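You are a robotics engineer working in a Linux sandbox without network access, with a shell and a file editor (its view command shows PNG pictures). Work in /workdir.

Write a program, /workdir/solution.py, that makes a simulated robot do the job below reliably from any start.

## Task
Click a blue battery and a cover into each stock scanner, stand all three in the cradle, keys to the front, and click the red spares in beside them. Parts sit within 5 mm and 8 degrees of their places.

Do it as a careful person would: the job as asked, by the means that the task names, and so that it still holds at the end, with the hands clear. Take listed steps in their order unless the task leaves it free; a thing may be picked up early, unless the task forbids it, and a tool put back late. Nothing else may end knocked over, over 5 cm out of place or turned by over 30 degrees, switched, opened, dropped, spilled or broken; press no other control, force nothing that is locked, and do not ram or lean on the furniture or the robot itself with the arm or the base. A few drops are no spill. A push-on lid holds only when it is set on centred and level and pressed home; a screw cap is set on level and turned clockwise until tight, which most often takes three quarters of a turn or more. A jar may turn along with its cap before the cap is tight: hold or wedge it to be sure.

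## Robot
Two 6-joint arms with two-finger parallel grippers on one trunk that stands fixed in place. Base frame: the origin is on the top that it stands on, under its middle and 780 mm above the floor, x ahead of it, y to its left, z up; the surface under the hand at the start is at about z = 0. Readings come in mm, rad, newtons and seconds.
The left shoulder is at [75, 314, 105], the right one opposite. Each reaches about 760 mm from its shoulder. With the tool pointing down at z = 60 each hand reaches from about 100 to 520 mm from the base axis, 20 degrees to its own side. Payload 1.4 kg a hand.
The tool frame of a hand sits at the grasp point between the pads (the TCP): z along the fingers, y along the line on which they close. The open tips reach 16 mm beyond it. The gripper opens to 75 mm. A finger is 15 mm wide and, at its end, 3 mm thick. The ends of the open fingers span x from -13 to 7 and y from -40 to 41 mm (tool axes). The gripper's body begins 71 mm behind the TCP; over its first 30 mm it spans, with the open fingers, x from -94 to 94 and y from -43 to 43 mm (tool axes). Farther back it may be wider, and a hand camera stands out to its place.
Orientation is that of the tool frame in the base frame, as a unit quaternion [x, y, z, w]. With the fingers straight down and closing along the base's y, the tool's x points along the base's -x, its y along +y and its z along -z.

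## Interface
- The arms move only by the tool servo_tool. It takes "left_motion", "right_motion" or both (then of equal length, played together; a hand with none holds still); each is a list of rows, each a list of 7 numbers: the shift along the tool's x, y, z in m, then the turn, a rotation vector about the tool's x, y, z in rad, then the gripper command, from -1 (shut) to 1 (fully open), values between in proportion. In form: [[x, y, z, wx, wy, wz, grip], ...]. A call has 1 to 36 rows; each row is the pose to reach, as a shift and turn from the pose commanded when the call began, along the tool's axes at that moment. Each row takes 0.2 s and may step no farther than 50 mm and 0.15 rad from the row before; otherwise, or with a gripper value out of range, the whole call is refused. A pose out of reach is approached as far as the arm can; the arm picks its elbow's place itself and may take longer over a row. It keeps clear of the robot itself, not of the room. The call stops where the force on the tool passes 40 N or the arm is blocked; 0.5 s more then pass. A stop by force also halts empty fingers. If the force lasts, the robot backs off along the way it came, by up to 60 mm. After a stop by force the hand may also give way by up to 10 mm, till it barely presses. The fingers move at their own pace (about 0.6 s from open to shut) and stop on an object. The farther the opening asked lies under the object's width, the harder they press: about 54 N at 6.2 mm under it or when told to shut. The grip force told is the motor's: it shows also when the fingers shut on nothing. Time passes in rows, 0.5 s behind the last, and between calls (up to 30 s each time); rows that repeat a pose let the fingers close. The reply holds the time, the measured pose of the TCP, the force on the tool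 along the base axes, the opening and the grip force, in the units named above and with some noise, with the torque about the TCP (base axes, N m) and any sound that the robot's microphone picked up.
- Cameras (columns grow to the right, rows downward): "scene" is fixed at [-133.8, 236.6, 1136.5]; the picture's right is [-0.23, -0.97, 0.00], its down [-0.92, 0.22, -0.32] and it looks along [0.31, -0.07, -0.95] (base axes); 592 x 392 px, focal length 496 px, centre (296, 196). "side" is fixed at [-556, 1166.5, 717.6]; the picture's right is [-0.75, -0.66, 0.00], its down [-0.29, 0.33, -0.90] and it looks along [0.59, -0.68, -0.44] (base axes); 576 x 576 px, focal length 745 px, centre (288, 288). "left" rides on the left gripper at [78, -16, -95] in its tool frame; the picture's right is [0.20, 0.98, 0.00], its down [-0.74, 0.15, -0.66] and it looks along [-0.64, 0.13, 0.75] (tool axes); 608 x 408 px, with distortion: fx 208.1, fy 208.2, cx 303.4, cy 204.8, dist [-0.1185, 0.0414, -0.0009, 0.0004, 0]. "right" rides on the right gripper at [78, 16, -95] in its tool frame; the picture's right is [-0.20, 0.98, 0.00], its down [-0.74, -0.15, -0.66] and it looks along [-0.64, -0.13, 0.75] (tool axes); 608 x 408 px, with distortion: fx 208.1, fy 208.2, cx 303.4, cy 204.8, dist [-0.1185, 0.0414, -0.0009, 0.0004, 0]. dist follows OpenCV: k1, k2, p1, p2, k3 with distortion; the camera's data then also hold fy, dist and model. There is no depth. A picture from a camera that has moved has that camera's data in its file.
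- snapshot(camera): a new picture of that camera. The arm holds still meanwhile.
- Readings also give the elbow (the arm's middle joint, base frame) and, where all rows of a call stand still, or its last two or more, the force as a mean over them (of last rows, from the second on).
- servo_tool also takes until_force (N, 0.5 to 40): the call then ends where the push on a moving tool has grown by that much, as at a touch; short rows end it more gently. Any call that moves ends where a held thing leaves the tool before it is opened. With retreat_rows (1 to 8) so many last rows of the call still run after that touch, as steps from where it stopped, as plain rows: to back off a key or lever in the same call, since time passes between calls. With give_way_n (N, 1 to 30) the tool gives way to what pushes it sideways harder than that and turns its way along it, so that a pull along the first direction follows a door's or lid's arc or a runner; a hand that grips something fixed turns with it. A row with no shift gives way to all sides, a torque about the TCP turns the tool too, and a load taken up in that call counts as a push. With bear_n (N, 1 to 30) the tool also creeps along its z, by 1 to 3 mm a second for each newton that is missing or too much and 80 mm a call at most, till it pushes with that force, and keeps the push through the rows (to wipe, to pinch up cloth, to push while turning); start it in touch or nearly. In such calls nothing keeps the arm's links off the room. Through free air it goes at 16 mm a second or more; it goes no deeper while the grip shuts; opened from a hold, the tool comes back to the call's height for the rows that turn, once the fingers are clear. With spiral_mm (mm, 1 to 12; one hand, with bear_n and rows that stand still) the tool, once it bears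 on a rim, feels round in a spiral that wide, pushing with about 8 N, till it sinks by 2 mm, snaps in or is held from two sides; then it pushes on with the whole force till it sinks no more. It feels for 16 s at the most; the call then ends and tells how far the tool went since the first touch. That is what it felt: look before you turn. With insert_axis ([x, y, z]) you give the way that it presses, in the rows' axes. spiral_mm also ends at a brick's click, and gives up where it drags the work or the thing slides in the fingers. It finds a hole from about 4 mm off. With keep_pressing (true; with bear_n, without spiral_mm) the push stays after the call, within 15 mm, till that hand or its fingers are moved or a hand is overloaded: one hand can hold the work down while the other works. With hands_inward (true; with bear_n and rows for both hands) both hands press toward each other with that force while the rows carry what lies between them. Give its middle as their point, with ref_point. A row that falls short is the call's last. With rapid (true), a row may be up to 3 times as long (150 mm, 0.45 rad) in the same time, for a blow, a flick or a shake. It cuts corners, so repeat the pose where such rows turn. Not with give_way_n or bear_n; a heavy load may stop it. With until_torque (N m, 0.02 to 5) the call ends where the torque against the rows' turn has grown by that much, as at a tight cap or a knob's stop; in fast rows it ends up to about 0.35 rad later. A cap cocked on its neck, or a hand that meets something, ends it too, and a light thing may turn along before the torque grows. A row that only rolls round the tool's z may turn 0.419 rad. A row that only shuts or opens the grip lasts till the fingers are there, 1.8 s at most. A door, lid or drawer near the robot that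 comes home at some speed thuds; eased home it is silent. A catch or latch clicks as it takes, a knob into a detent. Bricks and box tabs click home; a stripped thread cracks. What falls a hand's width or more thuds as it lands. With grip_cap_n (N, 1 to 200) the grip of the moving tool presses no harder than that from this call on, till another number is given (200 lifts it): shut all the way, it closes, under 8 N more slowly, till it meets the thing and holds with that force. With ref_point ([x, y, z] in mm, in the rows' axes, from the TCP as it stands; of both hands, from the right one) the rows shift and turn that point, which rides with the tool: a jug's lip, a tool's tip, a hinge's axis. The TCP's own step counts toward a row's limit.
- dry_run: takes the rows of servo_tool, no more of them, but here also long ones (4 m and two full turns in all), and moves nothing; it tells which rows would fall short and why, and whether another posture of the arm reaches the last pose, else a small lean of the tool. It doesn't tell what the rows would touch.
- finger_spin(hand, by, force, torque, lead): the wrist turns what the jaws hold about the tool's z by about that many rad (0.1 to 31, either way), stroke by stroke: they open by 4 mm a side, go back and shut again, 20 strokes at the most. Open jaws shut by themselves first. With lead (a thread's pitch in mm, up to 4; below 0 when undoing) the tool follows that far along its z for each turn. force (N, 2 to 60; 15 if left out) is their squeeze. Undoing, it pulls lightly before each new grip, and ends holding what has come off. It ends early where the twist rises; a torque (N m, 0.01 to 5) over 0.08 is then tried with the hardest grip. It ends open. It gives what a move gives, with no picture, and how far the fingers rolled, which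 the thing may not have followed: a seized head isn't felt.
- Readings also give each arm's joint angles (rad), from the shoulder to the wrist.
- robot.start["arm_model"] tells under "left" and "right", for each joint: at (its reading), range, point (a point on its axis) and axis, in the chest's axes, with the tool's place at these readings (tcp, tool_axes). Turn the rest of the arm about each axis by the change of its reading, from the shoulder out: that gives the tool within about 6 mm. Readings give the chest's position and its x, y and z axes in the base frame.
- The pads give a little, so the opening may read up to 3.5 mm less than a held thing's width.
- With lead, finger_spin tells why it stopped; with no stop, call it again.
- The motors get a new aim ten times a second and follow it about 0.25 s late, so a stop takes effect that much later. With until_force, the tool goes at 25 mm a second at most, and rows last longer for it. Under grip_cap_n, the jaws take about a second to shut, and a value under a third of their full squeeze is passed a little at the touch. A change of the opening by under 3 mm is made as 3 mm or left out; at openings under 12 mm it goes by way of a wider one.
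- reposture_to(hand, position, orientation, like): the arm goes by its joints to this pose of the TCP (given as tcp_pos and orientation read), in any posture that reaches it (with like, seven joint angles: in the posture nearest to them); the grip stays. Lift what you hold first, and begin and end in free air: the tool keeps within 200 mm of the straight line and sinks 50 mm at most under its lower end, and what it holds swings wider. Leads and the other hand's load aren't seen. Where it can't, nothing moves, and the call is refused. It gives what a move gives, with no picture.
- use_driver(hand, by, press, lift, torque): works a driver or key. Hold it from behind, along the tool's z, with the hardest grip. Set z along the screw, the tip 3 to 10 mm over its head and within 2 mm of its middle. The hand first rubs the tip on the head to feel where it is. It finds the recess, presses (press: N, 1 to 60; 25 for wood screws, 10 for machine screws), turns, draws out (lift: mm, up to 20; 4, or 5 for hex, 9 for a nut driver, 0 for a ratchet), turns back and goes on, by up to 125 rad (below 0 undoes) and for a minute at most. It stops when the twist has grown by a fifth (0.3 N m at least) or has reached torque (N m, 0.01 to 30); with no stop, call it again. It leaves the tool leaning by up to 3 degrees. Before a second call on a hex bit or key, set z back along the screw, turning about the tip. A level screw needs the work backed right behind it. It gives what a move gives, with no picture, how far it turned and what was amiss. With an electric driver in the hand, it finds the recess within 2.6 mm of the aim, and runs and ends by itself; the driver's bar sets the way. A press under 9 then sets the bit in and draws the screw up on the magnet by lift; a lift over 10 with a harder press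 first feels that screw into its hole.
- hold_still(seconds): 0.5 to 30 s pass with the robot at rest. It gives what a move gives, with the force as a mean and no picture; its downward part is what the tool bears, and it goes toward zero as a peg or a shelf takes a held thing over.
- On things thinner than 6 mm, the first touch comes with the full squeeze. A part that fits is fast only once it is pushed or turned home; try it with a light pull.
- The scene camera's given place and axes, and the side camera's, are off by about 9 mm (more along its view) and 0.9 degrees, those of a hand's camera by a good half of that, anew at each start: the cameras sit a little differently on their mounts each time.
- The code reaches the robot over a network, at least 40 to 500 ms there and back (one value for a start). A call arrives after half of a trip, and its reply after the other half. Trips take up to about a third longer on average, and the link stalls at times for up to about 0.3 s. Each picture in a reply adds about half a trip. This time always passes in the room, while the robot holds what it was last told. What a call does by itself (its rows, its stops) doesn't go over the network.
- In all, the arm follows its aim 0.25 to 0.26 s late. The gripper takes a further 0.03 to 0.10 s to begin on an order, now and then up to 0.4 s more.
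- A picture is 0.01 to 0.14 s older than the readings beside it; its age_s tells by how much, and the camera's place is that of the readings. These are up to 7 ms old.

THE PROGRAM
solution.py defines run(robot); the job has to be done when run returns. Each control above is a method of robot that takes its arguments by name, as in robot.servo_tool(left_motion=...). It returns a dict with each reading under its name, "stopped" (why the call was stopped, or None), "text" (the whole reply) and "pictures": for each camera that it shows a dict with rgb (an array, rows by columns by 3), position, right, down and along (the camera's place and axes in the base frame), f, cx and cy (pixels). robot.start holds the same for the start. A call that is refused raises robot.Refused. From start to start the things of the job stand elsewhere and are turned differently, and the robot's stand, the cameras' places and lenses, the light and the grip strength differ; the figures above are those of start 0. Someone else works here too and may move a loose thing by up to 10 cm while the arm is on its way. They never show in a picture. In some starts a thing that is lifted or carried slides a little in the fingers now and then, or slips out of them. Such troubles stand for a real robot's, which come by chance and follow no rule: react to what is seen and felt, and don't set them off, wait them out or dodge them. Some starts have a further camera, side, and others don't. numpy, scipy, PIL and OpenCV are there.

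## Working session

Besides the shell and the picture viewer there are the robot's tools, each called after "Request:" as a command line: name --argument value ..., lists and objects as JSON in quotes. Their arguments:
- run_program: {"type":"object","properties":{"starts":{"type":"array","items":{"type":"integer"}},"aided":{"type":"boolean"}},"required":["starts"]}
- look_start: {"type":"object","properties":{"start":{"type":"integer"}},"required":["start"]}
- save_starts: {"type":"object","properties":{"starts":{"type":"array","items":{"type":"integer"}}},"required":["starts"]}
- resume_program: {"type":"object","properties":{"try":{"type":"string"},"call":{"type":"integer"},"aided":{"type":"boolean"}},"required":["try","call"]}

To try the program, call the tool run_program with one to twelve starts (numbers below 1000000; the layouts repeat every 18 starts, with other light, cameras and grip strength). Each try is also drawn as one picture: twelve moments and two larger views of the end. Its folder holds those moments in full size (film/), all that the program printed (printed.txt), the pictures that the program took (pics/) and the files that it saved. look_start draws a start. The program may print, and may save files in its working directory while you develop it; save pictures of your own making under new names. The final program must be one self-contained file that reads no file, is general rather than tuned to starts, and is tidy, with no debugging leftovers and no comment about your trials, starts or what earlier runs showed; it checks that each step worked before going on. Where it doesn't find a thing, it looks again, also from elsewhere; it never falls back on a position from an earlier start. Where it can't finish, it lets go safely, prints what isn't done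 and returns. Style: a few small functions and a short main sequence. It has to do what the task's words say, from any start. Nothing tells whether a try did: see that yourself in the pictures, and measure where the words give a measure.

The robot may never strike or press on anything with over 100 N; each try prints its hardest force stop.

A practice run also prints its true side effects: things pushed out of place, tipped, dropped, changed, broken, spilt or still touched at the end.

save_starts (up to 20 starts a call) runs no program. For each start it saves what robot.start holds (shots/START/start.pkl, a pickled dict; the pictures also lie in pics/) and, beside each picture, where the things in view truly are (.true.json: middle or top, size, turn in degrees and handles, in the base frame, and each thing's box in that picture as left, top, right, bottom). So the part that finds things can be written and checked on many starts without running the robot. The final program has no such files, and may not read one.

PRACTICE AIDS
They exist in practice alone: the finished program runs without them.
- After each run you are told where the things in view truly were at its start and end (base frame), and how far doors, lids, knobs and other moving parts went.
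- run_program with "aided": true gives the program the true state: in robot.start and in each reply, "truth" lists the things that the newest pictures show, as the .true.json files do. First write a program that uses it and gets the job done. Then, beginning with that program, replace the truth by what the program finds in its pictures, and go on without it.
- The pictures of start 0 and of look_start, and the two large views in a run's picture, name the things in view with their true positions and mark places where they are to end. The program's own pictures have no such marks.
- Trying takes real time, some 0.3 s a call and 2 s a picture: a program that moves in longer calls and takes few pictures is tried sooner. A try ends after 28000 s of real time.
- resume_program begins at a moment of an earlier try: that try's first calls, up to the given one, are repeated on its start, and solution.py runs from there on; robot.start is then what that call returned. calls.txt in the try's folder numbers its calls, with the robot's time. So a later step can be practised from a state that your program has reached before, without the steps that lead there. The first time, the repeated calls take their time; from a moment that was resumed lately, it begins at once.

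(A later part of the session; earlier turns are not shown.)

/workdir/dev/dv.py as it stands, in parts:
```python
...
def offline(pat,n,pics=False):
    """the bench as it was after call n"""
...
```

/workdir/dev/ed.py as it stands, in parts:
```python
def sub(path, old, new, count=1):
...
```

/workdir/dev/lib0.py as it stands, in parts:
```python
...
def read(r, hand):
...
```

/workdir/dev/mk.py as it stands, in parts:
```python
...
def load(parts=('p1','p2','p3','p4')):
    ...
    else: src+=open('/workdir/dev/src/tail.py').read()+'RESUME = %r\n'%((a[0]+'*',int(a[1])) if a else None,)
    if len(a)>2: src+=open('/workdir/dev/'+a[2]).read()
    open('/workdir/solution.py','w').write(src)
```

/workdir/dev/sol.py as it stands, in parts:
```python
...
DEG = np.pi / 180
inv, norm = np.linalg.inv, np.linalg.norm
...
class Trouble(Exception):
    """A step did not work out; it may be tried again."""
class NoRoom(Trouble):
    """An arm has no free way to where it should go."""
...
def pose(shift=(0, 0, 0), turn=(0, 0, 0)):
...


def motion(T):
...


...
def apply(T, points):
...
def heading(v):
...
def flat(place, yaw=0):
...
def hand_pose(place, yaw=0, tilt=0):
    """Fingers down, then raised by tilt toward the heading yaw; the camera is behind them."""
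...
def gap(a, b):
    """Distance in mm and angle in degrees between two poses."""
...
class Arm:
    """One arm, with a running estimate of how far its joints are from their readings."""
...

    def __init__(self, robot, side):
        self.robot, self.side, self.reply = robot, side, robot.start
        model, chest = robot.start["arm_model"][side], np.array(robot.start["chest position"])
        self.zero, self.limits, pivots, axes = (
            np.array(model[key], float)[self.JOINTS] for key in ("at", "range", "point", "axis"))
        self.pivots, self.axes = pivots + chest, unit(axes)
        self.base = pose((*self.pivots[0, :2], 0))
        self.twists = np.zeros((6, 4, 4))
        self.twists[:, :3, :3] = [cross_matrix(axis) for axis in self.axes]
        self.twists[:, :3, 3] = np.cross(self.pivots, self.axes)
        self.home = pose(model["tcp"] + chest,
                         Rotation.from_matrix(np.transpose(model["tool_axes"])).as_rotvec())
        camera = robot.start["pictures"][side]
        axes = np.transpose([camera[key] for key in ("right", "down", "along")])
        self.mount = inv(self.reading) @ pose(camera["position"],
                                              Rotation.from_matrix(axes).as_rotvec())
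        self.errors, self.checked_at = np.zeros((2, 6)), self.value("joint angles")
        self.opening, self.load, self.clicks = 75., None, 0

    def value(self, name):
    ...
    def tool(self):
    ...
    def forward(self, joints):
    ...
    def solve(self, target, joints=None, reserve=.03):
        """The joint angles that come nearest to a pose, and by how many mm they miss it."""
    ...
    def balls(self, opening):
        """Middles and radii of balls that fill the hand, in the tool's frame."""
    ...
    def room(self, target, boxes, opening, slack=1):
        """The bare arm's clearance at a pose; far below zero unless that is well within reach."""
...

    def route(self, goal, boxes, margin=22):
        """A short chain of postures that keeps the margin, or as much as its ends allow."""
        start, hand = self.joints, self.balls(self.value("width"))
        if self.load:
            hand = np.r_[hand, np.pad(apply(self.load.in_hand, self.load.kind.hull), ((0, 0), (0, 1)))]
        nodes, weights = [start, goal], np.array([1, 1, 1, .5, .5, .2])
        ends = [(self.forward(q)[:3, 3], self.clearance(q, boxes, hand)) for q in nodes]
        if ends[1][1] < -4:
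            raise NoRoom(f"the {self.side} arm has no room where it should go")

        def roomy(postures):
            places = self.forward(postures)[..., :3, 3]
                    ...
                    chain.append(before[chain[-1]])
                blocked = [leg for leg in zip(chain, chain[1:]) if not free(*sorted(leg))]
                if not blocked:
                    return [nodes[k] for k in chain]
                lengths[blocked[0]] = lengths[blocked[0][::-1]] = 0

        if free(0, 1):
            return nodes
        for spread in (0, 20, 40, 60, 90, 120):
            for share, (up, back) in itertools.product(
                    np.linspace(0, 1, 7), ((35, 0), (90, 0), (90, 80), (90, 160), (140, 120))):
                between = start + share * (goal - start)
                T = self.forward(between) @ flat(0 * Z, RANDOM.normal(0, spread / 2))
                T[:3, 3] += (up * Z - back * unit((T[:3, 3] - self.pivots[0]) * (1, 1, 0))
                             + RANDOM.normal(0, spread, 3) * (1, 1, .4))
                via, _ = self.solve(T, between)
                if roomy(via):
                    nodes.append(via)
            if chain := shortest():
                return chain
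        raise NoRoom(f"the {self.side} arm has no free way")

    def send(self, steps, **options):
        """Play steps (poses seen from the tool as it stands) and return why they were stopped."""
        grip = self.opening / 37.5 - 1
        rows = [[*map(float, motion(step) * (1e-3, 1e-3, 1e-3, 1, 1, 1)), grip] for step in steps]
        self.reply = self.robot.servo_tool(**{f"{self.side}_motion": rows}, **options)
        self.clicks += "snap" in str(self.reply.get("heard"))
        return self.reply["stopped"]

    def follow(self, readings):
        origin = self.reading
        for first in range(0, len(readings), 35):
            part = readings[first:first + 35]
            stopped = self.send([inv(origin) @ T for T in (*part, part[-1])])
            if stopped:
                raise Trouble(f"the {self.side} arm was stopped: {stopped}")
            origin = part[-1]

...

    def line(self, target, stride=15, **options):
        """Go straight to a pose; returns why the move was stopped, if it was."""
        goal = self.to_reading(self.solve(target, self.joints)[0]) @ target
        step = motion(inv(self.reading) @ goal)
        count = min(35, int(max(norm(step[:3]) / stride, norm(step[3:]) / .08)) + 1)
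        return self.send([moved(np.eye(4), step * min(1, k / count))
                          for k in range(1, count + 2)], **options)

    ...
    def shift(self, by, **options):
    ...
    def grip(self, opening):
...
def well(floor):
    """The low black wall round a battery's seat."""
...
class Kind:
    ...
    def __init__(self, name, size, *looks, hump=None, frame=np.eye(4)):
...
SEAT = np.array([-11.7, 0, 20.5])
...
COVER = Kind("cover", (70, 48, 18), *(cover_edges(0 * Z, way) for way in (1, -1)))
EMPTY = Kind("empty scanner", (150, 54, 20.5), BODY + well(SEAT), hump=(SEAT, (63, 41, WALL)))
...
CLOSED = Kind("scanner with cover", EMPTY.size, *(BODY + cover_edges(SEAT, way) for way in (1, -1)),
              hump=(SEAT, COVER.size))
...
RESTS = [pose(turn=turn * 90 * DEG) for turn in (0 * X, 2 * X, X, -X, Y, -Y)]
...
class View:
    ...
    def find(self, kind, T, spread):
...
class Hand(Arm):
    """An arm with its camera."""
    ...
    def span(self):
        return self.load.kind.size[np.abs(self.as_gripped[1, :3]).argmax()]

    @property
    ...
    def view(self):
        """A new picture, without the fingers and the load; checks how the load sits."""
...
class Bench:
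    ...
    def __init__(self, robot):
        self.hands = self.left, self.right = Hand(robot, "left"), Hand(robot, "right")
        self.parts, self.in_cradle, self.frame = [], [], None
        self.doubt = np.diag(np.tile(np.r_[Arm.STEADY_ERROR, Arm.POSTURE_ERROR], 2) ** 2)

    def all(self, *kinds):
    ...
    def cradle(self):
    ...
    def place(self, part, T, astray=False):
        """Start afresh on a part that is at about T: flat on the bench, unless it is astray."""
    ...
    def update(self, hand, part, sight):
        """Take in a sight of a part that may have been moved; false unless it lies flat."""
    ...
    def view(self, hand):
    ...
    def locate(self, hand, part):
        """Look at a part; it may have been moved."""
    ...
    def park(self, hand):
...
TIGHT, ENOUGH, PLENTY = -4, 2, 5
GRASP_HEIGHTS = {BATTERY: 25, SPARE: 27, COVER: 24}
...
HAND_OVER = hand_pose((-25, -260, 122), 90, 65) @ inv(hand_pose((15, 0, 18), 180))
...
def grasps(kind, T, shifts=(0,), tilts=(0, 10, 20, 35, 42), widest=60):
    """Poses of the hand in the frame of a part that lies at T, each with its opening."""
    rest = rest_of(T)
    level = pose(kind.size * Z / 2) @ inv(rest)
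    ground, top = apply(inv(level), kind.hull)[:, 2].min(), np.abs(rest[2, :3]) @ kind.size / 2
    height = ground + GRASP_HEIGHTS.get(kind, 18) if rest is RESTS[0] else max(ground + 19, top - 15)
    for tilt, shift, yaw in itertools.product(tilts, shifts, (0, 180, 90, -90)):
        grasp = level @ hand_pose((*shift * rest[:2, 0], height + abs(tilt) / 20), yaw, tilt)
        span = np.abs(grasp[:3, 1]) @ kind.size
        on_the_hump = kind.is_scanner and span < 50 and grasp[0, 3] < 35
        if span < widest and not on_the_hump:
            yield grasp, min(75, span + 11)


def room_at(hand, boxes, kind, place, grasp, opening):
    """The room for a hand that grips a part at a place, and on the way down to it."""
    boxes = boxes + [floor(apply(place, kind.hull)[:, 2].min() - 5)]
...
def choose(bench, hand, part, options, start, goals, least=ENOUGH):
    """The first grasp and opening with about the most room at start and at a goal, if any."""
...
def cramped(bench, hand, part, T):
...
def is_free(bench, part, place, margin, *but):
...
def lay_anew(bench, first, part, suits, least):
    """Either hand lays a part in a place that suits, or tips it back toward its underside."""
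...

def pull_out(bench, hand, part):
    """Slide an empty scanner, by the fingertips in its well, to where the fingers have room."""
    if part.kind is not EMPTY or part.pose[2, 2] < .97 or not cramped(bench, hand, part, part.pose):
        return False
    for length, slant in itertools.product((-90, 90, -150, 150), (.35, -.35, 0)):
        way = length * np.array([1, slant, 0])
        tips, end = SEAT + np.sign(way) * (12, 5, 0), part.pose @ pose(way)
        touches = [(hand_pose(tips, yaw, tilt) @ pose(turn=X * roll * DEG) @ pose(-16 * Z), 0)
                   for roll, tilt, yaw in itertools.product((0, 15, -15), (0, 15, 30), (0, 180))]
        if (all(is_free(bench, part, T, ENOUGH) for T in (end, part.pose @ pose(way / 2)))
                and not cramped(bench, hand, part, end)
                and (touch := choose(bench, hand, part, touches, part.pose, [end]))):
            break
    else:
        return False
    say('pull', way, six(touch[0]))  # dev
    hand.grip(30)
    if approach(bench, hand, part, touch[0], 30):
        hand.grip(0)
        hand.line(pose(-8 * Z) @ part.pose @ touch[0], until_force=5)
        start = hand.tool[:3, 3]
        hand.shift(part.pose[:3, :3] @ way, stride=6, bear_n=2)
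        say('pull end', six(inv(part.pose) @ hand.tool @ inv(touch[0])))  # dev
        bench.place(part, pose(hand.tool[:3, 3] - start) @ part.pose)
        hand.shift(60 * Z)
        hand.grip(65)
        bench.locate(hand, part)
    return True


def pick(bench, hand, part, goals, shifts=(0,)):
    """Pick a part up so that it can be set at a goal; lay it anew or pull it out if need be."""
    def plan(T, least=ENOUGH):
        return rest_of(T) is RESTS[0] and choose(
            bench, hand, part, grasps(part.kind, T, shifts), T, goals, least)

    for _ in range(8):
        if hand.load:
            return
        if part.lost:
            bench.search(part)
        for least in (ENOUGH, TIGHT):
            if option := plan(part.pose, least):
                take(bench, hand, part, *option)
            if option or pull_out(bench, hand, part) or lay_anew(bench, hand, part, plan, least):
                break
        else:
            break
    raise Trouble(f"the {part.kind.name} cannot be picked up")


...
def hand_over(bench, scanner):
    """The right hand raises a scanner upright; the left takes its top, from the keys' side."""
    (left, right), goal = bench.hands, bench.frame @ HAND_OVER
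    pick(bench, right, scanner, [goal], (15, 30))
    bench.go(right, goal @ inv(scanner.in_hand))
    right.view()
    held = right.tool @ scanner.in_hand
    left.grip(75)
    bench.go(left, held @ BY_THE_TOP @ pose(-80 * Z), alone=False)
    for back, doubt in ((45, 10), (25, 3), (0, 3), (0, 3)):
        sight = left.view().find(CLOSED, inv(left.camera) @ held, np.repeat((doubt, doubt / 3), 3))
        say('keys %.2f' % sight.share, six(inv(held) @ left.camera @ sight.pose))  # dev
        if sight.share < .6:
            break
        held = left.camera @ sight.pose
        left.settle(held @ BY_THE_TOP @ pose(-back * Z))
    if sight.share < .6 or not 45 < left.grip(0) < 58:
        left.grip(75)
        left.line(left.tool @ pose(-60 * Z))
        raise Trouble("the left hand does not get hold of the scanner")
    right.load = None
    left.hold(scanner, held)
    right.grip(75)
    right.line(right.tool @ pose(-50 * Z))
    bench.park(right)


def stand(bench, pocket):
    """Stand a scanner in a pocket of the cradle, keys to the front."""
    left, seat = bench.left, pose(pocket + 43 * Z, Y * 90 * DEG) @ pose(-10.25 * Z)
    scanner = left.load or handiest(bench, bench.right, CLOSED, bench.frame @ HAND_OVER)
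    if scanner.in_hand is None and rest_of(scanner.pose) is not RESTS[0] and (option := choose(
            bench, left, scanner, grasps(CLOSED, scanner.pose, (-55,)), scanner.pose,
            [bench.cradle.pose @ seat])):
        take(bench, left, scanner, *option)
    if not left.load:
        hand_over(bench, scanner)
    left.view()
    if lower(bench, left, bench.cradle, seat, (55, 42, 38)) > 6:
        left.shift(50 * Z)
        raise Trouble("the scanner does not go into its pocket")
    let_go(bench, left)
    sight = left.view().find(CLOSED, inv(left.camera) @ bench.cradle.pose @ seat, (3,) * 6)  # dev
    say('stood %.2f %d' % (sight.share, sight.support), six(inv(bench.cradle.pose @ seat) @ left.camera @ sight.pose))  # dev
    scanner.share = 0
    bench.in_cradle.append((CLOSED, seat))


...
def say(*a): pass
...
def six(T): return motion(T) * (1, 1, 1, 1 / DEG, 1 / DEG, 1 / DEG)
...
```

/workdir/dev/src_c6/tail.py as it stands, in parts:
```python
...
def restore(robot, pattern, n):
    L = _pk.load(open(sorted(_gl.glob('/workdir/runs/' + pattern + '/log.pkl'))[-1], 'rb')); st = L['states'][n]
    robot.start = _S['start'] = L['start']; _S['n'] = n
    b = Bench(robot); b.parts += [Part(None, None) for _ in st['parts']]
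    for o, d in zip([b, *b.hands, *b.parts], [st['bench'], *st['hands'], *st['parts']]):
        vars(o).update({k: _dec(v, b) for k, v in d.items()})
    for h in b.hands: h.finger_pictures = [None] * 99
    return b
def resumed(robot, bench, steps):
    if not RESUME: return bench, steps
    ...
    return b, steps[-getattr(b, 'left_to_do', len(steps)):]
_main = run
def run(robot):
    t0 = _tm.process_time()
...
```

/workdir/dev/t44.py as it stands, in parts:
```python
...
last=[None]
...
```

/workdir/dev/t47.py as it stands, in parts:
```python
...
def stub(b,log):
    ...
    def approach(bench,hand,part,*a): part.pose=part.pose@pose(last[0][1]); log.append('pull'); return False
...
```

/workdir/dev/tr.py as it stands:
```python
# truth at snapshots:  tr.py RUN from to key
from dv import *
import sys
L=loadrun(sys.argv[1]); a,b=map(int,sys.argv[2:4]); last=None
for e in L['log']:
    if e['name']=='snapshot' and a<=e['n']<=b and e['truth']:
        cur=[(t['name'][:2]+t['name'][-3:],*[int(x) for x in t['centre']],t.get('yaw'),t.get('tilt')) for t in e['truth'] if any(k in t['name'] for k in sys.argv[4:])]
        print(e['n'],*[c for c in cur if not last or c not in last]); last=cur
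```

```bash
cd /workdir; sed -n '335,535p' runs/025_start0/dev.txt | grep -v "^\[[0-9]*\]   obs\|fallen?" | cut -c1-210; cd dev; PYTHONPATH=.:$PYTHONPATH python3 tr.py 025_start0 425 570 stock
```

```text
[386] track scanner with battery 0.96
[386] TRUE cover true-est [ 0.6 -0.6  0.9] tilt 0 dyaw 0 est [ 0.2  0.5 19.6 -0.1 -0.2 -0.2]
[392] inhand cover 0.77 66 [-0.3  0.4  1.2  0.4 -0.8 -0.4] 0.76 81 [-0.3  0.5  0.9  0.6 -1.5 -0.5]
[392] track scanner with battery 0.25
[392] TRUE cover true-est [ 0.9 -0.9 -0.7] tilt 0 dyaw 0 est [-0.1 -0.1 10.2  0.1 -0.6 -0.1]
[397] over [-0.7 -0.3  8.3  0.2 -0.   0.1]
[398]     right t=637 {'until_force': 6} p [133.2, 1.2, 45.3] F [0.0, -1.3, 1.0] w 46.8 | stopped in row 2 (right hand): TOUCH
[398] touch [-0.3  0.5  1.4  0.3  0.1 -0.1]
[399]     right t=640 {'bear_n': 14} p [132.6, 1.3, 43.9] F [0.3, 0.2, 14.5] w 46.8 | 
[399] pressed [-0.4 -0.1  0.   0.2  0.1  0.1]
[400]     right t=656 {'bear_n': 10, 'spiral_mm': 3} p [131.5, 1.3, 44.3] F [0.5, -0.9, 8.3] w 46.8 | the right tool went since the first touch: [-0.3, -0.3, 0.2]
[400] spiral [-0.6 -1.1  0.5  0.5  0.6 -0.6]
[401]     right t=659 {'bear_n': 22} p [131.2, 1.3, 41.9] F [1.4, -0.7, 22.2] w 46.8 | heard: snap
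[401] pressed [-0.8 -1.3 -1.9  0.8  0.8 -0.3]
[404] STEP stand
[404] take right scanner with cover [  15.    0.   18. -180.    0.    0.] 65.00000000000003
[407] locate scanner with cover 0.75 126
[409] track scanner with cover 0.74
[411]     right t=670 {'until_force': 12} p [210.0, -27.2, 25.5] F [-0.7, 1.8, 3.9] w 64.7 | 
[412] grasp scanner with cover [ 0.3 -0.5 -0.   0.3  0.2  0.1]
[414] inhand scanner with cover 0.75 86 [-0.5  0.9 -0.5  0.6 -0.3 -0.1] 0.73 84 [-0.6  1.  -0.5  0.8 -0.3 -0.2]
[416] inhand scanner with cover 0.64 73 [-0.6  1.2 -0.5  1.1 -0.1 -0.4] 0.72 101 [ 1.4  1.1  0.3  0.9  0.2 -0.3]
[418] inhand scanner with cover 0.75 100 [ 1.2  1.   0.3  0.4  0.2 -0.3] 0.73 100 [ 1.2  1.1  0.4  0.6  0.2 -0.4]
[422] keys 0.98 [ 1.7 -1.1  0.6 -0.9 -0.8  0.2]
[425] keys 0.94 [ 0.4  0.2  0.5  0.2 -0.2 -0.1]
[427] keys 0.95 [ 0.6  0.6  0.7 -0.1  0.1  0. ]
[429] keys 0.94 [ 0.1  0.4  0.3 -0.1 -0.   0.1]
[432]     right t=703 {} p [220.4, 7.8, 124.7] F [0.2, 0.4, -0.7] w 74.5 | stopped in row 1 (left hand): the held thing left the tool; the commanded pose is now the measured one
[435] inhand scanner with cover 0.11 -105 [-2.3 -0.9 -1.4 -0.2 -0.1 -1.5] 0.11 -89 [-7.3 -0.8 -6.5  2.6  6.3 -1.9]
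[436] TROUBLE the scanner with cover is not in the fingers
[436] DROP left scanner with cover [250.5 408.  150.1]
[438]     left t=722 {} p [251.3, 402.2, 244.3] F [0.2, 0.3, -0.5] w 65.8 | left hand out of reach, approached as far as the arm can: row 4 (row 4: joint 4 at its end (1 is at the shoulder); short by 13.0 mm an
[438] STEP stand
[441] search scanner with cover 0 left [250.5 408.   16.2]
[443] search scanner with cover 1 left [249.  413.7  16.2]
[445] search scanner with cover 2 left [394.3 516.9  46.1]
[445]   again 0.04 -120
[447] search scanner with cover 3 left [218.4 381.2  16.2]
[449] search scanner with cover 4 left [352.  509.8  48.7]
[449]   again 0.16 -86
[451] search scanner with cover 5 left [218.2 426.9  16.2]
[453] search scanner with cover 6 left [228.  461.2  16.2]
[455] search scanner with cover 7 left [216.  359.7  16.2]
[457] search scanner with cover 8 left [288.5 305.   67.6]
[457]   again 0.24 -47
[459] search scanner with cover 9 left [389.6 299.3  61.1]
[459]   again 0.20 -80
[461] search scanner with cover 10 left [355.8 325.6  92.4]
[461]   again 0.23 -66
[463] search scanner with cover 11 left [242.3 434.8  16.2]
[463] TROUBLE the scanner with cover cannot be found
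[463] STEP stand
[463] take right scanner with cover [  15.    0.   18. -180.    0.    0.] 65.00000000000003
[467] locate scanner with cover 0.84 150
[469] track scanner with cover 0.76
[471]     right t=831 {'until_force': 12} p [288.9, -25.9, 26.2] F [-0.5, 1.5, 0.2] w 64.7 | 
[473] grasp scanner with cover [-0.9  0.4 -0.3  0.1  0.2  0.1]
[475] inhand scanner with cover 0.77 102 [-0.1  0.1  0.2  1.1 -0.1 -0.5] 0.75 100 [-0.2  0.2  0.2  1.3 -0.1 -0.5]
[477] inhand scanner with cover 0.72 100 [-0.2  0.   0.2  0.9 -0.1 -0.4] 0.74 102 [-0.2  0.1  0.2  1.1 -0.1 -0.5]
[478]     right t=840 {} p [232.3, 12.5, 117.4] F [1.0, 1.4, 0.6] w 0.0 | stopped in row 16 (right hand): the held thing left the tool; the commanded pose is now the measured one
[478] TROUBLE the scanner with cover is not in the fingers
[478] DROP right scanner with cover [235.6  30.5 127.9]
[480] STEP stand
[483] search scanner with cover 0 left [235.6  30.5  16.2]
[485] search scanner with cover 1 left [185.1  65.   22.5]
[485]   again 0.65 88
[485] FOUND scanner with cover [186.3  62.7  22.4] [ 1.3 46.2 88.7] {'name': 'stock scanner', 'centre': [177.0, 64.0, 24.0], 'size': [54.0, 150.0, 25.0], 'yaw': -172.0, 'tilt': 28, 'foot_top_z': [0.0, 48.0]}
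[485] lay anew right 0 19
[485] take right scanner with cover [ -45.    0.   18. -180.    0.    0.] 65.00000000000003
[489] locate scanner with cover 0.63 95
[494] track scanner with cover 0.68
[497]     right t=890 {'until_force': 12} p [172.0, 106.9, 33.9] F [-0.1, -0.5, 2.2] w 65.8 | stopped in row 3 (right hand): TOUCH
[502] grasp scanner with cover [ 1.1  0.3 -1.7 -0.2 -0.  -0.1]
[503]     right t=895 {} p [173.2, 107.7, 31.8] F [-1.1, 1.1, 4.7] w 57.4 | stopped in row 1 (right hand): the force on the tool passed its limit at 40 N (the readings are from after the stop); the commanded po
[504] inhand scanner with cover 0.62 45 [ 1.5 -1.8 -0.4 -0.8  0.2 -0. ] 0.62 42 [ 1.7 -1.9 -0.3 -0.8  0.   0. ]
[506] inhand scanner with cover 0.63 63 [ 1.6 -1.1 -1.3 -0.7  0.7 -0.7] 0.63 63 [ 1.8 -1.1 -1.2 -0.7  0.5 -0.8]
[508] inhand scanner with cover 0.55 53 [ 1.8 -1.2 -1.1 -0.8  0.6 -0.7] 0.69 61 [ 2.1 -1.2 -0.7 -0.8  0.3 -0.7]
[514]     right t=908 {'until_force': 8} p [216.9, 35.7, 30.2] F [-0.7, -1.7, -1.0] w 53.5 | stopped in row 3 (right hand): TOUCH
[514] put [208.8 -10.2   7.8 -89.8] [  0.   0. 100.] [-3.4 11.8  0.7  2.3  0.6  0.6]
[517] locate scanner with cover 0.72 122
[517] take right scanner with cover [  15.    0.   18. -180.    0.    0.] 65.00000000000003
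[520] locate scanner with cover 0.75 124
[523] track scanner with cover 0.75
[526]     right t=920 {'until_force': 12} p [215.2, -27.0, 29.0] F [-2.4, -0.1, 4.0] w 65.2 | 
[531] grasp scanner with cover [ 1.2  2.  -0.1 -0.4  0.3  0.1]
[533] inhand scanner with cover 0.71 80 [-0.8 -1.7 -1.   0.1 -0.5 -0.5] 0.71 98 [ 1.5 -1.7  0.1  0.1 -0.2 -0.5]
[535] inhand scanner with cover 0.78 84 [-0.8 -1.7 -1.   0.  -0.3 -0.6] 0.79 89 [-0.9 -1.7 -1.  -0.  -0.4 -0.5]
[537] inhand scanner with cover 0.58 63 [ 1.3 -2.2  0.8 -0.4  0.  -0.1] 0.59 50 [-0.2 -2.  -0.3 -0.3 -0.5 -0.3]
[541] keys 1.00 [ 0.4 -2.1  0.8 -0.4 -1.2 -0.3]
[545] keys 1.00 [ 0.3  1.8  0.2 -0.1 -0.1  0.1]
[548] keys 0.96 [ 0.4 -0.6  0.8  0.   0.1 -0.1]
[550] keys 0.93 [ 0.4 -0.1  0.3  0.  -0.1  0. ]
[556] inhand scanner with cover 0.82 117 [-0.5  0.5 -0.3 -0.2 -0.1 -0. ] 0.82 117 [-0.5  0.5 -0.3 -0.2 -0.1  0. ]
[557]     left t=969 {} p [242.0, 300.7, 261.4] F [-0.2, 1.4, 1.2] w 0.0 | stopped in row 19 (left hand): the held thing left the tool; the commanded pose is now the measured one
[557] TROUBLE the scanner with cover is not in the fingers
[557] DROP left scanner with cover [254.6 302.7 206.9]
[559]     left t=971 {} p [242.4, 301.1, 273.1] F [0.6, -0.2, -1.2] w 65.8 | left hand out of reach, approached as far as the arm can: row 2 (row 2: joint 4 at its end (1 is at the shoulder); short by 13.0 mm a
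[559] STEP stand
[562] search scanner with cover 0 left [254.6 302.7  16.2]
[564] search scanner with cover 1 left [316.6 352.2  18.3]
[564]   again 0.85 142
[564] FOUND scanner with cover [316.9 353.   19. ] [  0.3 -48.8  87.3] {'name': 'stock scanner', 'centre': [314.0, 349.0, 24.0], 'size': [54.0, 150.0, 25.0], 'yaw': 179.0, 'tilt': 27, 'foot_top_z': [0.0, 47.0]}
[564] TROUBLE the scanner with cover cannot be picked up
[564] STEP stand
[564] TROUBLE the scanner with cover cannot be picked up
[564] STEP stand
[564] TROUBLE the scanner with cover cannot be picked up
[564] STEP stand
[564] TROUBLE the scanner with cover cannot be picked up
[564] STEP stand
[564] TROUBLE the scanner with cover cannot be picked up
[564] STEP clear_away
[566] cpu 102.883708608
425 ('stner', 286, -10, 21, -179.0, 0) ('stner', 127, -11, 13, 180.0, 0) ('stner', 215, 15, 130, -179.0, 63)
427
429
435 ('stner', 125, -11, 13, -179.0, 0) ('stner', 179, 64, 25, -170.0, 28)
441
443
445
447
449
451
453
455
457
459
461
463
467
469
475
477 ('stner', 286, -8, 53, -179.0, 0)
483 ('stner', 244, 47, 30, -178.0, 8) ('stner', 124, -11, 13, -178.0, 0) ('stner', 177, 64, 24, -172.0, 28)
485
489
494
504 ('stner', 123, -12, 13, -177.0, 0) ('stner', 175, 64, 23, -171.0, 27)
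506 ('stner', 174, 64, 52, -172.0, 26)
508 ('stner', 259, 25, 29, -169.0, 7) ('stner', 201, -8, 69, -179.0, 1)
517 ('stner', 282, 22, 27, 175.0, 5) ('stner', 215, -9, 21, -179.0, 0)
520
523
533 ('stner', 285, 21, 27, 174.0, 5) ('stner', 216, -8, 21, -179.0, 0)
535 ('stner', 287, 22, 27, 175.0, 5) ('stner', 225, 0, 49, -178.0, 3)
537 ('stner', 215, 15, 130, -179.0, 63)
541 ('stner', 215, 14, 130, -179.0, 63)
545
548
550
556 ('stner', 214, 16, 128, -179.0, 63)
562 ('stner', 314, 349, 24, 179.0, 27)
564
```

```bash
cd /workdir; ls runs/025_start0 runs/025_start0/film; ls runs/025_start0/pics | wc -l
```

```text
runs/025_start0:
calls.txt
dev.txt
film
film.png
log.pkl
pics
printed.txt
solution.py

runs/025_start0/film:
00_0s.png
01_43s.png
02_77s.png
03_120s.png
04_163s.png
05_236s.png
06_291s.png
07_422s.png
08_522s.png
09_732s.png
10_863s.png
11_988s.png
270
```

```bash
cd /workdir
grep -h "stood" runs/025*/dev.txt; grep -h "DROP\|FOUND\|lay anew\|pull " runs/025_start{2,8,10,11}/dev.txt | cut -c1-220; cat dev/t47.py; cat dev/t49.py; cat dev/ed.py
```

```text
[425] stood 0.78 130 [-2.4  0.2  3.  -0.5  3.5  0.1]
[475] stood 0.80 132 [-1.9  1.1 -0.3 -1.   0.3 -0. ]
[527] stood 0.78 126 [-1.4  0.9 -0.  -0.3  0.2  0. ]
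[440] stood 0.78 130 [-2.8 -0.9  4.1 -0.   4.7 -0.1]
[490] stood 0.80 134 [-1.4 -0.3 -0.1 -0.2  0.3 -0.2]
[538] stood 0.78 128 [-1.2 -0.1 -1.1 -0.3  0.2 -0.2]
[416] stood 0.78 132 [-1.7 -0.4  1.6 -0.3  1.6 -0.1]
[462] stood 0.77 126 [-1.7 -0.8 -0.8 -0.7  0.2 -0.1]
[508] stood 0.78 130 [-2.8  0.4  3.7 -0.5  4.4 -0.1]
[450] stood 0.78 130 [-1.4 -0.5 -0.3 -0.3  0.2 -0. ]
[497] stood 0.78 126 [-1.6 -0.4 -0.7 -0.5  0.4 -0.1]
[545] stood 0.78 118 [-2.7  0.6  2.1 -0.2  2.4 -0.2]
[44] pull [-90.   31.5  -0. ] [-23.7   5.   36.5   0.  180.    0. ]
[57] pull end [-81.3  31.4   3.8   0.1  -1.7  -0.2]
[80] pull [-90.  -31.5  -0. ] [-27.8  -5.   36.    0.  165.    0. ]
[91] pull end [-64.9 -18.    6.5   2.9  -5.3  -0.6]
[13] lay anew left 0 25
[89] pull [-90.  -31.5  -0. ] [-27.8  -5.   36.    0.  165.    0. ]
[106] pull end [-67.7 -18.9   5.2   2.6  -4.8  -0.7]
[147] DROP right blue battery [ 239.7 -238.    11.3]
[154] FOUND blue battery [ 237.6 -237.7   12.4] [  1.7   1.7 100. ] {'name': 'scanner battery', 'centre': [219.0, -240.0, 15.0], 'size': [34.0, 56.0, 14.0], 'yaw': -95.0, 'tilt': 0, 'foot_top_z': [8.0, 22.0]}
[240] DROP right blue battery [ 301.1 -105.    68.6]
[247] FOUND blue battery [ 307.3 -120.2   11.7] [  0.3  -1.8 100. ] {'name': 'scanner battery', 'centre': [290.0, -125.0, 15.0], 'size': [34.0, 56.0, 14.0], 'yaw': -70.0, 'tilt': 0, 'foot_top_z': [8.0, 22.0]}
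[64] pull [-90.  -31.5  -0. ] [-27.8  -5.   36.    0.  165.    0. ]
[76] pull end [-65.6 -17.5   6.    2.9  -5.   -0.6]
[92] DROP left empty scanner [358.2 627.1  49.5]
[99] FOUND empty scanner [358.  629.5  15.1] [ -0.3   2.9 100. ] {'name': 'stock scanner', 'centre': [364.0, 623.0, 21.0], 'size': [54.0, 150.0, 25.0], 'yaw': -92.0, 'tilt': 0, 'foot_top_z': [8.0, 33.0]}
[59] pull [-90.  -31.5  -0. ] [-27.8  -5.   36.    0.  165.    0. ]
[73] pull end [-66.8 -21.5   3.1   2.3  -4.5  -1. ]
# the whole job with stubs: planning only
from t44 import *
def stub(b,log):
    t=time.time()
    def take(bench,hand,part,grasp,opening):
        r=room_at(hand,bench.obstacles(part),part.kind,part.pose,grasp,opening)
        hand.load=part; hand.as_gripped=part.in_hand=inv(grasp); part.astray=False
        log.append('%s%s %s x%d y%d t%d r%.0f'%(hand.side[0],part.kind.name[0]+part.kind.name[-1],part.pose[:2,3].astype(int).tolist(),grasp[0,3],round(heading(-grasp[:3,0])),round(np.arccos(-grasp[2,2])/DEG),r)); return True
    def put(bench,hand,places):
        part,place=hand.load,roomiest(bench,hand,places)
        if place is None: return False
        log.append('put%s up%s'%(xyzw(place).astype(int).tolist(),place[2,:3].round(1).tolist()) if place[2,2]<.9 or abs(xyzw(place)[3]+90)>9 else 'put'); hand.load=None; part.in_hand=None
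        half=np.ptp(part.kind.hull,axis=0); u=place[2,:3]/half; k=np.abs(u).argmax(); up=np.eye(3)[k]*np.sign(u[k])
        R=pose(turn=Rotation.align_vectors([Z],[place[:3,:3]@up])[0].as_rotvec())@place; R[:3,3]=0
        pts=apply(R,part.kind.hull); R[:3,3]=part.kind.middle(place)*(1,1,0)+6*Z-pts.min(0)-np.ptp(pts,axis=0)*(.5,.5,0)
        part.pose=place if place[2,2]>.9 else R; return True
    def approach(bench,hand,part,*a): part.pose=part.pose@pose(last[0][1]); log.append('pull'); return False
    def click_in(bench,hand,host,seat):
        part=hand.load; hosts=[host] if host.kind is CRADLE else bench.all(host.kind)
        log.append('seat'+str([round(max(room_at(hand,bench.obstacles(),part.kind,g,inv(part.in_hand),hand.span+11) for g in part.kind.alike(h.pose@seat))) for h in hosts]))
        if roomiest(bench,hand,part.kind.alike(host.pose@seat)) is None: return False
        hand.load=None; part.share=0; return True
    def hand_over(bench,scanner):
        sol.pick(bench,bench.right,scanner,[bench.frame@HAND_OVER],(15,30)); bench.right.load=None; bench.left.load=scanner
    def let_go(bench,hand): hand.load=None
    sol.take,sol.put,sol.approach,sol.click_in,sol.hand_over,sol.let_go=take,put,approach,click_in,hand_over,let_go
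    sol.lower=lambda *a:0
    sol.say=lambda *a:last.__setitem__(0,a)
    sol.print=lambda *a:0
    for h in b.hands: h.grip=lambda *a:0; h.view=lambda:types.SimpleNamespace(find=lambda *a:Sight(0,np.eye(4),0,0))
STEPS=([(sol.lay_out,k) for k in (3,2,1)]+[(sol.fit,BATTERY,EMPTY,LOADED)]*3+[(sol.fit,COVER,LOADED,CLOSED)]*3+[(sol.stand,p) for p in POCKETS]+[(sol.add_spare,)]*2)
if __name__=='__main__':
  for d in sorted(glob.glob('/workdir/runs/'+sys.argv[1])):
    pat=d.split('/')[-1]; b=rebuilt(pat,first(pat,'STEP lay_out')); log=[]; stub(b,log); t=time.time()
    for s in STEPS:
        try: s[0](b,*s[1:])
        except Trouble as e: log.append('TROUBLE %s'%e); break
    print(pat,'%.0fs'%(time.time()-t),'; '.join(x for x in log if x!='put' and not (' t0 r5' in x and ' x0 ' in x) and not re.fullmatch(r'seat\[[5, ]*\]',x)) if (re:=__import__('re')) else '')
# planning after drops in random rests
from t47 import *
import re
rng=np.random.default_rng(int(sys.argv[1])); pat='024_start0'
CASES={'E':(0,EMPTY,(130,-40),(330,560)),'B':(3,BATTERY,(120,-240),(320,40)),'C':(6,COVER,(130,-240),(450,40)),'K':(9,CLOSED,(110,-100),(300,420)),'S':(12,SPARE,(150,-240),(380,150))}
for key in sys.argv[2]:
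  k,kind,lo,hi=CASES[key]
  for r in map(int,sys.argv[3]):
    b=rebuilt(pat,first(pat,'STEP lay_out')); log=[]; stub(b,log)
    for s in STEPS[:k]: s[0](b,*s[1:])
    part=min(b.all(kind),key=lambda p:p.pose[0,3])
    for _ in range(999):
        R=flat(0*Z,rng.uniform(-180,180))@RESTS[r]; pts=apply(R,kind.hull)
        R[:3,3]=np.r_[rng.uniform(lo,hi),6]-pts.min(0)-np.ptp(pts,axis=0)*(.5,.5,0)
        if is_free(b,part,R,1): break
    part.pose=R; part.astray=True; log.clear(); t=time.time()
    for _ in range(2):
        try: STEPS[k][0](b,*STEPS[k][1:]); break
        except Trouble as e: log.append('TROUBLE %s'%e); break
    print(key,r,kind.middle(R).round(),round(heading(R[:3,0])),'%.0fs'%(time.time()-t),'; '.join(log),flush=True)
def sub(path, old, new, count=1):
    s=open(path).read()
    assert s.count(old)>=1, (path, old)
    open(path,'w').write(s.replace(old,new,count))
p1,p2,p3,p4,tail=['/workdir/dev/src/%s.py'%k for k in ('p1','p2','p3','p4','tail')]
```

```bash
cd /workdir/runs; for d in 024_* 025_*; do echo $d $(stat -c %y $d/solution.py | cut -c12-19) $(stat -c %y $d/printed.txt | cut -c12-19) $(wc -l < $d/calls.txt) $(ls $d/pics | grep -c png) $(tail -1 $d/dev.txt); done; tail -3 025_start8/calls.txt; nproc
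```

```text
024_start0 07:04:29 07:22:11 654 187 [654] cpu 89.044100787
024_start10 07:04:07 07:45:11 838 185 [838] cpu 134.951137589
024_start11 07:04:20 07:23:39 716 197 [716] cpu 85.562041327
024_start12 07:04:06 07:38:39 806 166 [806] cpu 96.050047632
024_start5 07:04:25 07:26:50 595 139 [595] cpu 74.02068307
024_start7 07:04:06 07:31:57 695 156 [695] cpu 81.160300901
024_start8 07:04:02 07:20:29 502 144 [502] cpu 67.39353129999999
024_start9 07:04:29 07:41:27 883 182 [883] cpu 98.80805248200001
025_start0 09:00:44 09:22:14 566 135 [566] cpu 102.883708608
025_start10 09:00:43 09:26:08 614 145 [614] cpu 86.731875938
025_start11 09:00:41 09:22:49 621 141 [621] cpu 57.200388057
025_start2 09:00:57 09:25:39 584 145 [584] cpu 78.66742806900001
025_start8 09:00:41 09:24:28 630 152 [630] cpu 74.63121118000001
025_start9 09:01:00 09:05:27 83 21 [83] cpu 40.924136274999995
628 1154.5 s servo_tool
629 1156.0 s servo_tool
630 1163.5 s servo_tool
2
```

```bash
cd /workdir/dev; cat > /tmp/e.py <<'E'
from ed import *
# ---- shared readings
sub(p1,'''    def __init__(self, robot, side):
        self.robot, self.side, self.reply = robot, side, robot.start
''','''    def __init__(self, robot, side, reply):
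        """reply is the robot's latest, and is shared by both arms."""
        self.robot, self.side, self.reply = robot, side, reply
''')
sub(p1,"self.opening, self.load, self.clicks = 75., None, 0","self.opening, self.load, self.clicks, self.knocks = 75., None, 0, 0")
sub(p1,'''        self.reply = self.robot.servo_tool(**{f"{self.side}_motion": rows}, **options)
        self.clicks += "snap" in str(self.reply.get("heard"))
        return self.reply["stopped"]
''','''        reply = self.robot.servo_tool(**{f"{self.side}_motion": rows}, **options)
        self.reply.update(reply)
        self.clicks += "snap" in str(reply.get("heard"))
        return reply["stopped"]
''')
s=open(p1).read()
a=s.index("    def follow(self, readings):"); b=s.index("    def line(self")
s=s[:a]+'''    def paced(self, chain):
        """The postures, one for each row, that lead along a chain and ease in and out."""
        path = np.vstack([np.linspace(a, b, 60) for a, b in zip(chain, chain[1:])])
        poses = self.forward(path)
        rows = np.cumsum([0] + [max(np.divide(gap(a, b), (28, 5.5)))
                                for a, b in zip(poses, poses[1:])])
        eased = (1 - np.cos(np.linspace(0, np.pi, int(rows[-1] * np.pi / 2) + 3)[1:])) / 2
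        return np.transpose([np.interp(eased * rows[-1], rows, angle) for angle in path.T])

    def follow(self, path):
        """Go through postures; false if the arm falls short. After a knock it backs off."""
        origin = self.reading
        for first in range(0, len(path), 35):
            readings = self.forward(path[first:first + 35] - self.offsets)
            if stopped := self.send([inv(origin) @ T for T in (*readings, readings[-1])]):
                self.knocks += 1
                self.line(self.forward(path[max(0, norm(path - self.joints, axis=1).argmin() - 4)]))
                raise Trouble(f"the {self.side} arm was stopped: {stopped}")
            origin = readings[-1]
            if max(np.divide(gap(self.reading, origin), (35, 15))) > 1:
                say('SHORT', self.side, gap(self.reading, origin))  # dev
                return False
        return True

    def travel(self, target, boxes):
        """Go to a pose through free air, or as near to it as the arm can."""
        goal = self.solve(target)[0]
        if not any(self.follow(self.paced(self.route(goal, boxes, reserve)))
                   for reserve in (.12, .2, .3)):
            raise NoRoom(f"the {self.side} arm does not get where it should go")

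'''+s[b:]
open(p1,'w').write(s)
sub(p1,'''    def route(self, goal, boxes, margin=22):
        """A short chain of postures that keeps the margin, or as much as its ends allow."""
        start, hand = self.joints, self.balls(self.value("width"))
''','''    def route(self, goal, boxes, reserve):
        """A short, low chain of postures that keeps a margin, or as much as its ends allow."""
        start, hand, margin = self.joints, self.balls(self.value("width")), 22 + 15 * self.knocks
''')
sub(p1,'''        for spread in (0, 20, 40, 60, 90, 120):
            for share, (up, back) in itertools.product(
                    np.linspace(0, 1, 7), ((35, 0), (90, 0), (90, 80), (90, 160), (140, 120))):
''','''        for up, spread in ((20, 0), (45, 0), (90, 0), (140, 10), (90, 20), (140, 40), (90, 40),
                           (90, 60), (140, 90), (90, 120)):
            for share, back in itertools.product(np.linspace(0, 1, 7), (0, 40, 90, 160)):
''')
sub(p1,"via, _ = self.solve(T, between)","via, _ = self.solve(T, between, reserve)")
sub(p3,'''    def __init__(self, robot, side):
        super().__init__(robot, side)''','''    def __init__(self, robot, side, reply):
        super().__init__(robot, side, reply)''')
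sub(p3,'''        self.hands = self.left, self.right = Hand(robot, "left"), Hand(robot, "right")
''','''        reply = dict(robot.start)
        self.hands = self.left, self.right = [Hand(robot, side, reply) for side in ("left", "right")]
''')
sub(p3,'''        return self.load.kind.size[np.abs(self.as_gripped[1, :3]).argmax()]
''','''        axis = np.abs(self.as_gripped[1, :3]).argmax()
        return next(2 * half[axis] for _, half in self.load.kind.solids if half[axis] < 37)
''')
sub(p3,'''    def send(self, steps, **options):
        stopped = super().send(steps, **options)
        if self.load and not self.holding:
            raise Trouble(f"the {self.load.kind.name} is not in the fingers")
        return stopped

    def hold(self, part, T):
        """Note that the fingers have a part that is at T."""
        self.load = part
''','''    def check_grip(self):
        if self.load and not self.holding:
            raise Trouble(f"the {self.load.kind.name} is not in the fingers")

    def send(self, steps, **options):
        stopped = super().send(steps, **options)
        self.check_grip()
        return stopped

    def hold(self, part, T):
        """Note that the fingers have a part that is at T."""
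        self.load = part
''')
sub(p4,'''    right.line(right.tool @ pose(-50 * Z))
    bench.park(right)
''','''    right.line(right.tool @ pose(-50 * Z))
    bench.park(right)
    left.check_grip()
''')
sub(p4,'''            yield grasp, min(75, span + 11)
''','''            yield grasp, min(75, span + 11)
    if kind is CLOSED and rest is RESTS[0] and widest > COVER.size[0]:
        for tilt, yaw in itertools.product(tilts, (90, -90)):
            yield hand_pose(SEAT + (GRASP_HEIGHTS[COVER] - 3) * Z, yaw, tilt), 75
''')
s=open(p4).read()
a=s.index("def pull_out("); b=s.index("def pick(")
s=s[:a]+'''def drags(part):
    """Ways to slide an empty scanner, each with the place for the fingertips in its well."""
    if part.kind is EMPTY and part.pose[2, 2] > .97:
        for length, slant in itertools.product((-90, 90, -150, 150), (.35, -.35, 0)):
            way = length * np.array([1, slant, 0])
            yield part.pose[:3, :3] @ way, part.pose @ pose(SEAT + np.sign(way) * (12, 5, 0))


def pushes(part):
    """Ways to slide any part, each with the place for the fingertips behind it."""
    for length, yaw in itertools.product((60, 130, 200, 280), (0, 180, 90, -90)):
        frame = flat(part.kind.middle(part.pose), heading(part.pose[:3, 0]) + yaw)
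        back = apply(inv(frame) @ part.pose, part.kind.hull)[:, 0].min()
        yield length * frame[:3, 0], frame @ flat((back - 12, 0, -3), 90)


def plan_slide(bench, hand, part, ways, least):
    """A way that ends where the fingers get round a part, and the hand's pose in its frame."""
    margin = ENOUGH if is_free(bench, part, part.pose, ENOUGH) else -10
    for way, tips in ways(part):
        middle, end = pose(way / 2) @ part.pose, pose(way) @ part.pose
        touches = [(inv(part.pose) @ tips @ hand_pose(0 * Z, yaw, tilt) @ pose(turn=X * roll * DEG)
                    @ pose(-16 * Z), 0)
                   for roll, tilt, yaw in itertools.product((0, 15, -15), (0, 15, 30), (0, 180))]
        if (all(is_free(bench, part, T, margin) for T in (middle, end))
                and not cramped(bench, hand, part, end)
                and (touch := choose(bench, hand, part, touches, part.pose, [end], least))):
            return way, touch[0]


def slide(bench, hand, part, ways, least):
    """Drag or push a part with the shut fingers, out of a place where they find no room."""
    plan = not hand.load and cramped(bench, hand, part, part.pose) and plan_slide(
        bench, hand, part, ways, least)
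    if not plan:
        return False
    way, touch = plan
    say('slide', hand.side, ways.__name__, way, six(touch))  # dev
    hand.grip(30)
    if approach(bench, hand, part, touch, 30):
        hand.grip(0)
        hand.line(pose(-8 * (ways is drags) * Z) @ part.pose @ touch, until_force=5)
        start = hand.tool[:3, 3]
        hand.shift(way, stride=6, **({"bear_n": 2} if ways is drags else {"until_force": 15}))
        say('slide end', six(inv(part.pose) @ hand.tool @ inv(touch)))  # dev
        bench.place(part, pose(hand.tool[:3, 3] - start) @ part.pose)
        part.lost = ways is pushes
        hand.shift(60 * Z)
        hand.grip(65)
        if not part.lost:
            bench.locate(hand, part)
    return True


'''+s[b:]
open(p4,'w').write(s)
sub(p4,'''            if option or pull_out(bench, hand, part) or lay_anew(bench, hand, part, plan, least):
                break
''','''            if (option or slide(bench, hand, part, drags, ENOUGH)
                    or lay_anew(bench, hand, part, plan, least)
                    or any(slide(bench, one, part, pushes, least) for one in bench.hands)):
                break
''')
sub(p4,'''    sight = left.view().find(CLOSED, inv(left.camera) @ bench.cradle.pose @ seat, (3,) * 6)  # dev
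''','''    sight = left.view().find(CLOSED, inv(left.camera) @ bench.cradle.pose @ seat, (3,) * 6)
''')
sub(p4,'''    scanner.share = 0
    bench.in_cradle.append((CLOSED, seat))''','''    if sight.share < .45:
        scanner.lost = True
        raise Trouble("the scanner does not stand in its pocket")
    scanner.share = 0
    bench.in_cradle.append((CLOSED, seat))''')
sub(tail,"    for h in b.hands: h.finger_pictures = [None] * 99\n","""    for h in b.hands: h.finger_pictures = [None] * 99
    b.left.reply = b.right.reply = max((h.reply for h in b.hands), key=lambda r: r['time_s'])
""")
sub(tail,"_main = run\n","""_arm_send = Arm.send; _DICE = np.random.default_rng()
def _stress_send(self, steps, **options):
    rate = STRESS.get(self.load.kind.name.split()[-1] + self.side[0], 0) if self.load and not options and self.value('grip_force') > 5 else 0
    if rate and _S.get('dropped', 0) < STRESS['most'] and _S.get('doing') != 'lay_anew' and _DICE.random() < rate * (len(steps) + 1) / 60:
        k = _DICE.integers(len(steps)); steps = (list(steps) + [steps[-1]] * 3)[:k + 3]; _S['dropped'] = _S.get('dropped', 0) + 1
        rows = [[*map(float, motion(step) * (1e-3, 1e-3, 1e-3, 1, 1, 1)), -1 if j < k else min(1, (self.span + 14) / 37.5 - 1)] for j, step in enumerate(steps)]
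        say('INJECTED', self.load.kind.name, self.load.kind.middle(self.tool @ steps[k] @ self.load.in_hand))
        self.reply.update(self.robot.servo_tool(**{self.side + '_motion': rows})); return self.reply['stopped']
    return _arm_send(self, steps, **options)
Arm.send = _stress_send
_main = run
""")
sub('mk.py',"    if len(a)>2:","    if a!=['final']: src+='STRESS = %s\\n'%__import__('os').environ.get('STRESS','{}')\n    if len(a)>2:")
sub('t47.py',"part.pose=part.pose@pose(last[0][1]); log.append('pull')","part.pose=pose(last[0][3])@part.pose; log.append('%s %s %s'%(hand.side[0],last[0][2],last[0][3].round()))")
E
PYTHONPATH=.:$PYTHONPATH python3 /tmp/e.py; export PYTHONPATH=.:$PYTHONPATH; cat t44.py; timeout 500 python3 t47.py '025*'
```

```text
# planning test on the maps of old runs: rebuild a bench from part poses
from dv import *
import sys,sol
last=[None]
def _say(*a):
    last[0]=a; print('   ',*a[:2],*(a[2:] if a[0]!='pull' else ()))
sol.say=_say
def rebuilt(pat,n):
    L=loadrun(pat); st=L['states'][n]
    b=Bench(types.SimpleNamespace(start=L['start']))
    for p in st['parts']:
        q=b.add(globals()[p['kind'][1]],np.float64(p['pose'])); q.pose=np.float64(p['pose']); q.share=p['share']
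    b.frame=b.cradle.pose
    for h,d in zip(b.hands,st['hands']): h.errors=d['errors']
    return b
def first(pat,key):
    d=loadrun(pat)['dir']; return next(int(l[1:l.index(']')]) for l in open(d+'/dev.txt') if key in l)
if __name__=='__main__':
  for d in sorted(glob.glob('/workdir/runs/'+sys.argv[1])):
    pat=d.split('/')[-1]; b=rebuilt(pat,first(pat,'STEP lay_out')); print(pat); t=time.time()
    def take(bench,hand,part,grasp,opening):
        hand.load=part; hand.as_gripped=part.in_hand=inv(grasp); print('    take',hand.side,part.kind.name,xyzw(part.pose).round(),grasp[:3,3].round(),round(heading(-grasp[:3,0])),round(np.arccos(-grasp[2,2])/DEG),'%.1f s'%(time.time()-t)); return True
    def put(bench,hand,places):
        part,place=hand.load,roomiest(bench,hand,places)
        if place is None: return False
        print('      put',xyzw(place).round()); hand.load=None; part.in_hand=None; part.pose=place; return True
    def approach(bench,hand,part,*a): part.pose=part.pose@pose(last[0][1]); return False
    sol.take,sol.put,sol.approach=take,put,approach
    for h in b.hands: h.grip=lambda *a:0
    for k in (3,2,1):
        try: sol.lay_out(b,k)
        except Trouble as e: print('   TROUBLE',e)
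025_start0 1s l drags [-91.  29.   0.]; l drags [-92. -25.   0.]; rcr [480, -245] x0 y0 t10 r4; rcr [469, -161] x0 y180 t10 r5; rsr [208, -10] x15 y180 t0 r5; TROUBLE the scanner does not stand in its pocket
025_start10 1s l drags [-91. -27.   0.]; rcr [472, -244] x0 y0 t10 r5; rcr [467, -161] x0 y0 t10 r5; rsr [204, -12] x15 y180 t0 r5; TROUBLE the scanner does not stand in its pocket
025_start11 1s ler [444, 516] x-20 y0 t0 r4; l drags [-87. -39.   0.]; rcr [462, -240] x0 y0 t10 r5; rsr [212, -14] x15 y180 t0 r5; TROUBLE the scanner does not stand in its pocket
025_start2 1s l drags [-91.  28.   0.]; l drags [-89. -33.   0.]; rcr [467, -246] x0 y180 t10 r5; rcr [483, -163] x0 y0 t20 r5; rsr [201, -10] x15 y180 t0 r5; TROUBLE the scanner does not stand in its pocket
025_start8 6s put[217, -10, 8, 0] up[0.0, 0.0, 1.0]; l drags [-91. -27.   0.]; rcr [491, -238] x0 y0 t10 r5; rcr [488, -156] x0 y180 t10 r5; rsr [217, -10] x15 y180 t0 r5; TROUBLE the scanner does not stand in its pocket
025_start9 1s ler [429, 626] x0 y0 t10 r5; l drags [-91.  29.   0.]; rcr [485, -246] x0 y0 t10 r5; rcr [481, -162] x0 y0 t10 r5; rsr [213, -14] x15 y180 t0 r5; TROUBLE the scanner does not stand in its pocket
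```

```bash
cd /workdir/dev; export PYTHONPATH=.:$PYTHONPATH; sed -i 's/Sight(0,np.eye(4),0,0)/Sight(1,np.eye(4),0,0)/' t47.py; cat > t51.py <<'E'
# planning in the gap between cradle and card
from t47 import *
pat='025_start0'
for name,turn,kind in (('as it was',np.eye(4),CLOSED),('empty',np.eye(4),EMPTY),('keys up',pose(20.5*Z,X*np.pi),EMPTY),('closed keys up',pose(38*Z,X*np.pi),CLOSED)):
  for dy in (0,-130):
    b=offline(pat,564); log=[]; stub(b,log); t=time.time()
    part=min(b.all(CLOSED),key=lambda p:abs(p.pose[1,3]-350)); part.pose=pose(dy*Y)@part.pose@turn; part.kind=kind
    try: sol.pick(b,b.right,part,[b.frame@HAND_OVER],(15,30))
    except Trouble as e: log.append('TROUBLE %s'%e)
    print(name,dy,'%.0fs'%(time.time()-t),'; '.join(log),flush=True)
E
timeout 550 python3 t51.py
```

```text
as it was 0 1s TROUBLE the scanner with cover cannot be picked up
as it was -130 0s TROUBLE the scanner with cover cannot be picked up
empty 0 1s TROUBLE the empty scanner cannot be picked up
empty -130 1s TROUBLE the empty scanner cannot be picked up
keys up 0 1s TROUBLE the empty scanner cannot be picked up
keys up -130 1s TROUBLE the empty scanner cannot be picked up
closed keys up 0 0s TROUBLE the scanner with cover cannot be picked up
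closed keys up -130 0s TROUBLE the scanner with cover cannot be picked up
```

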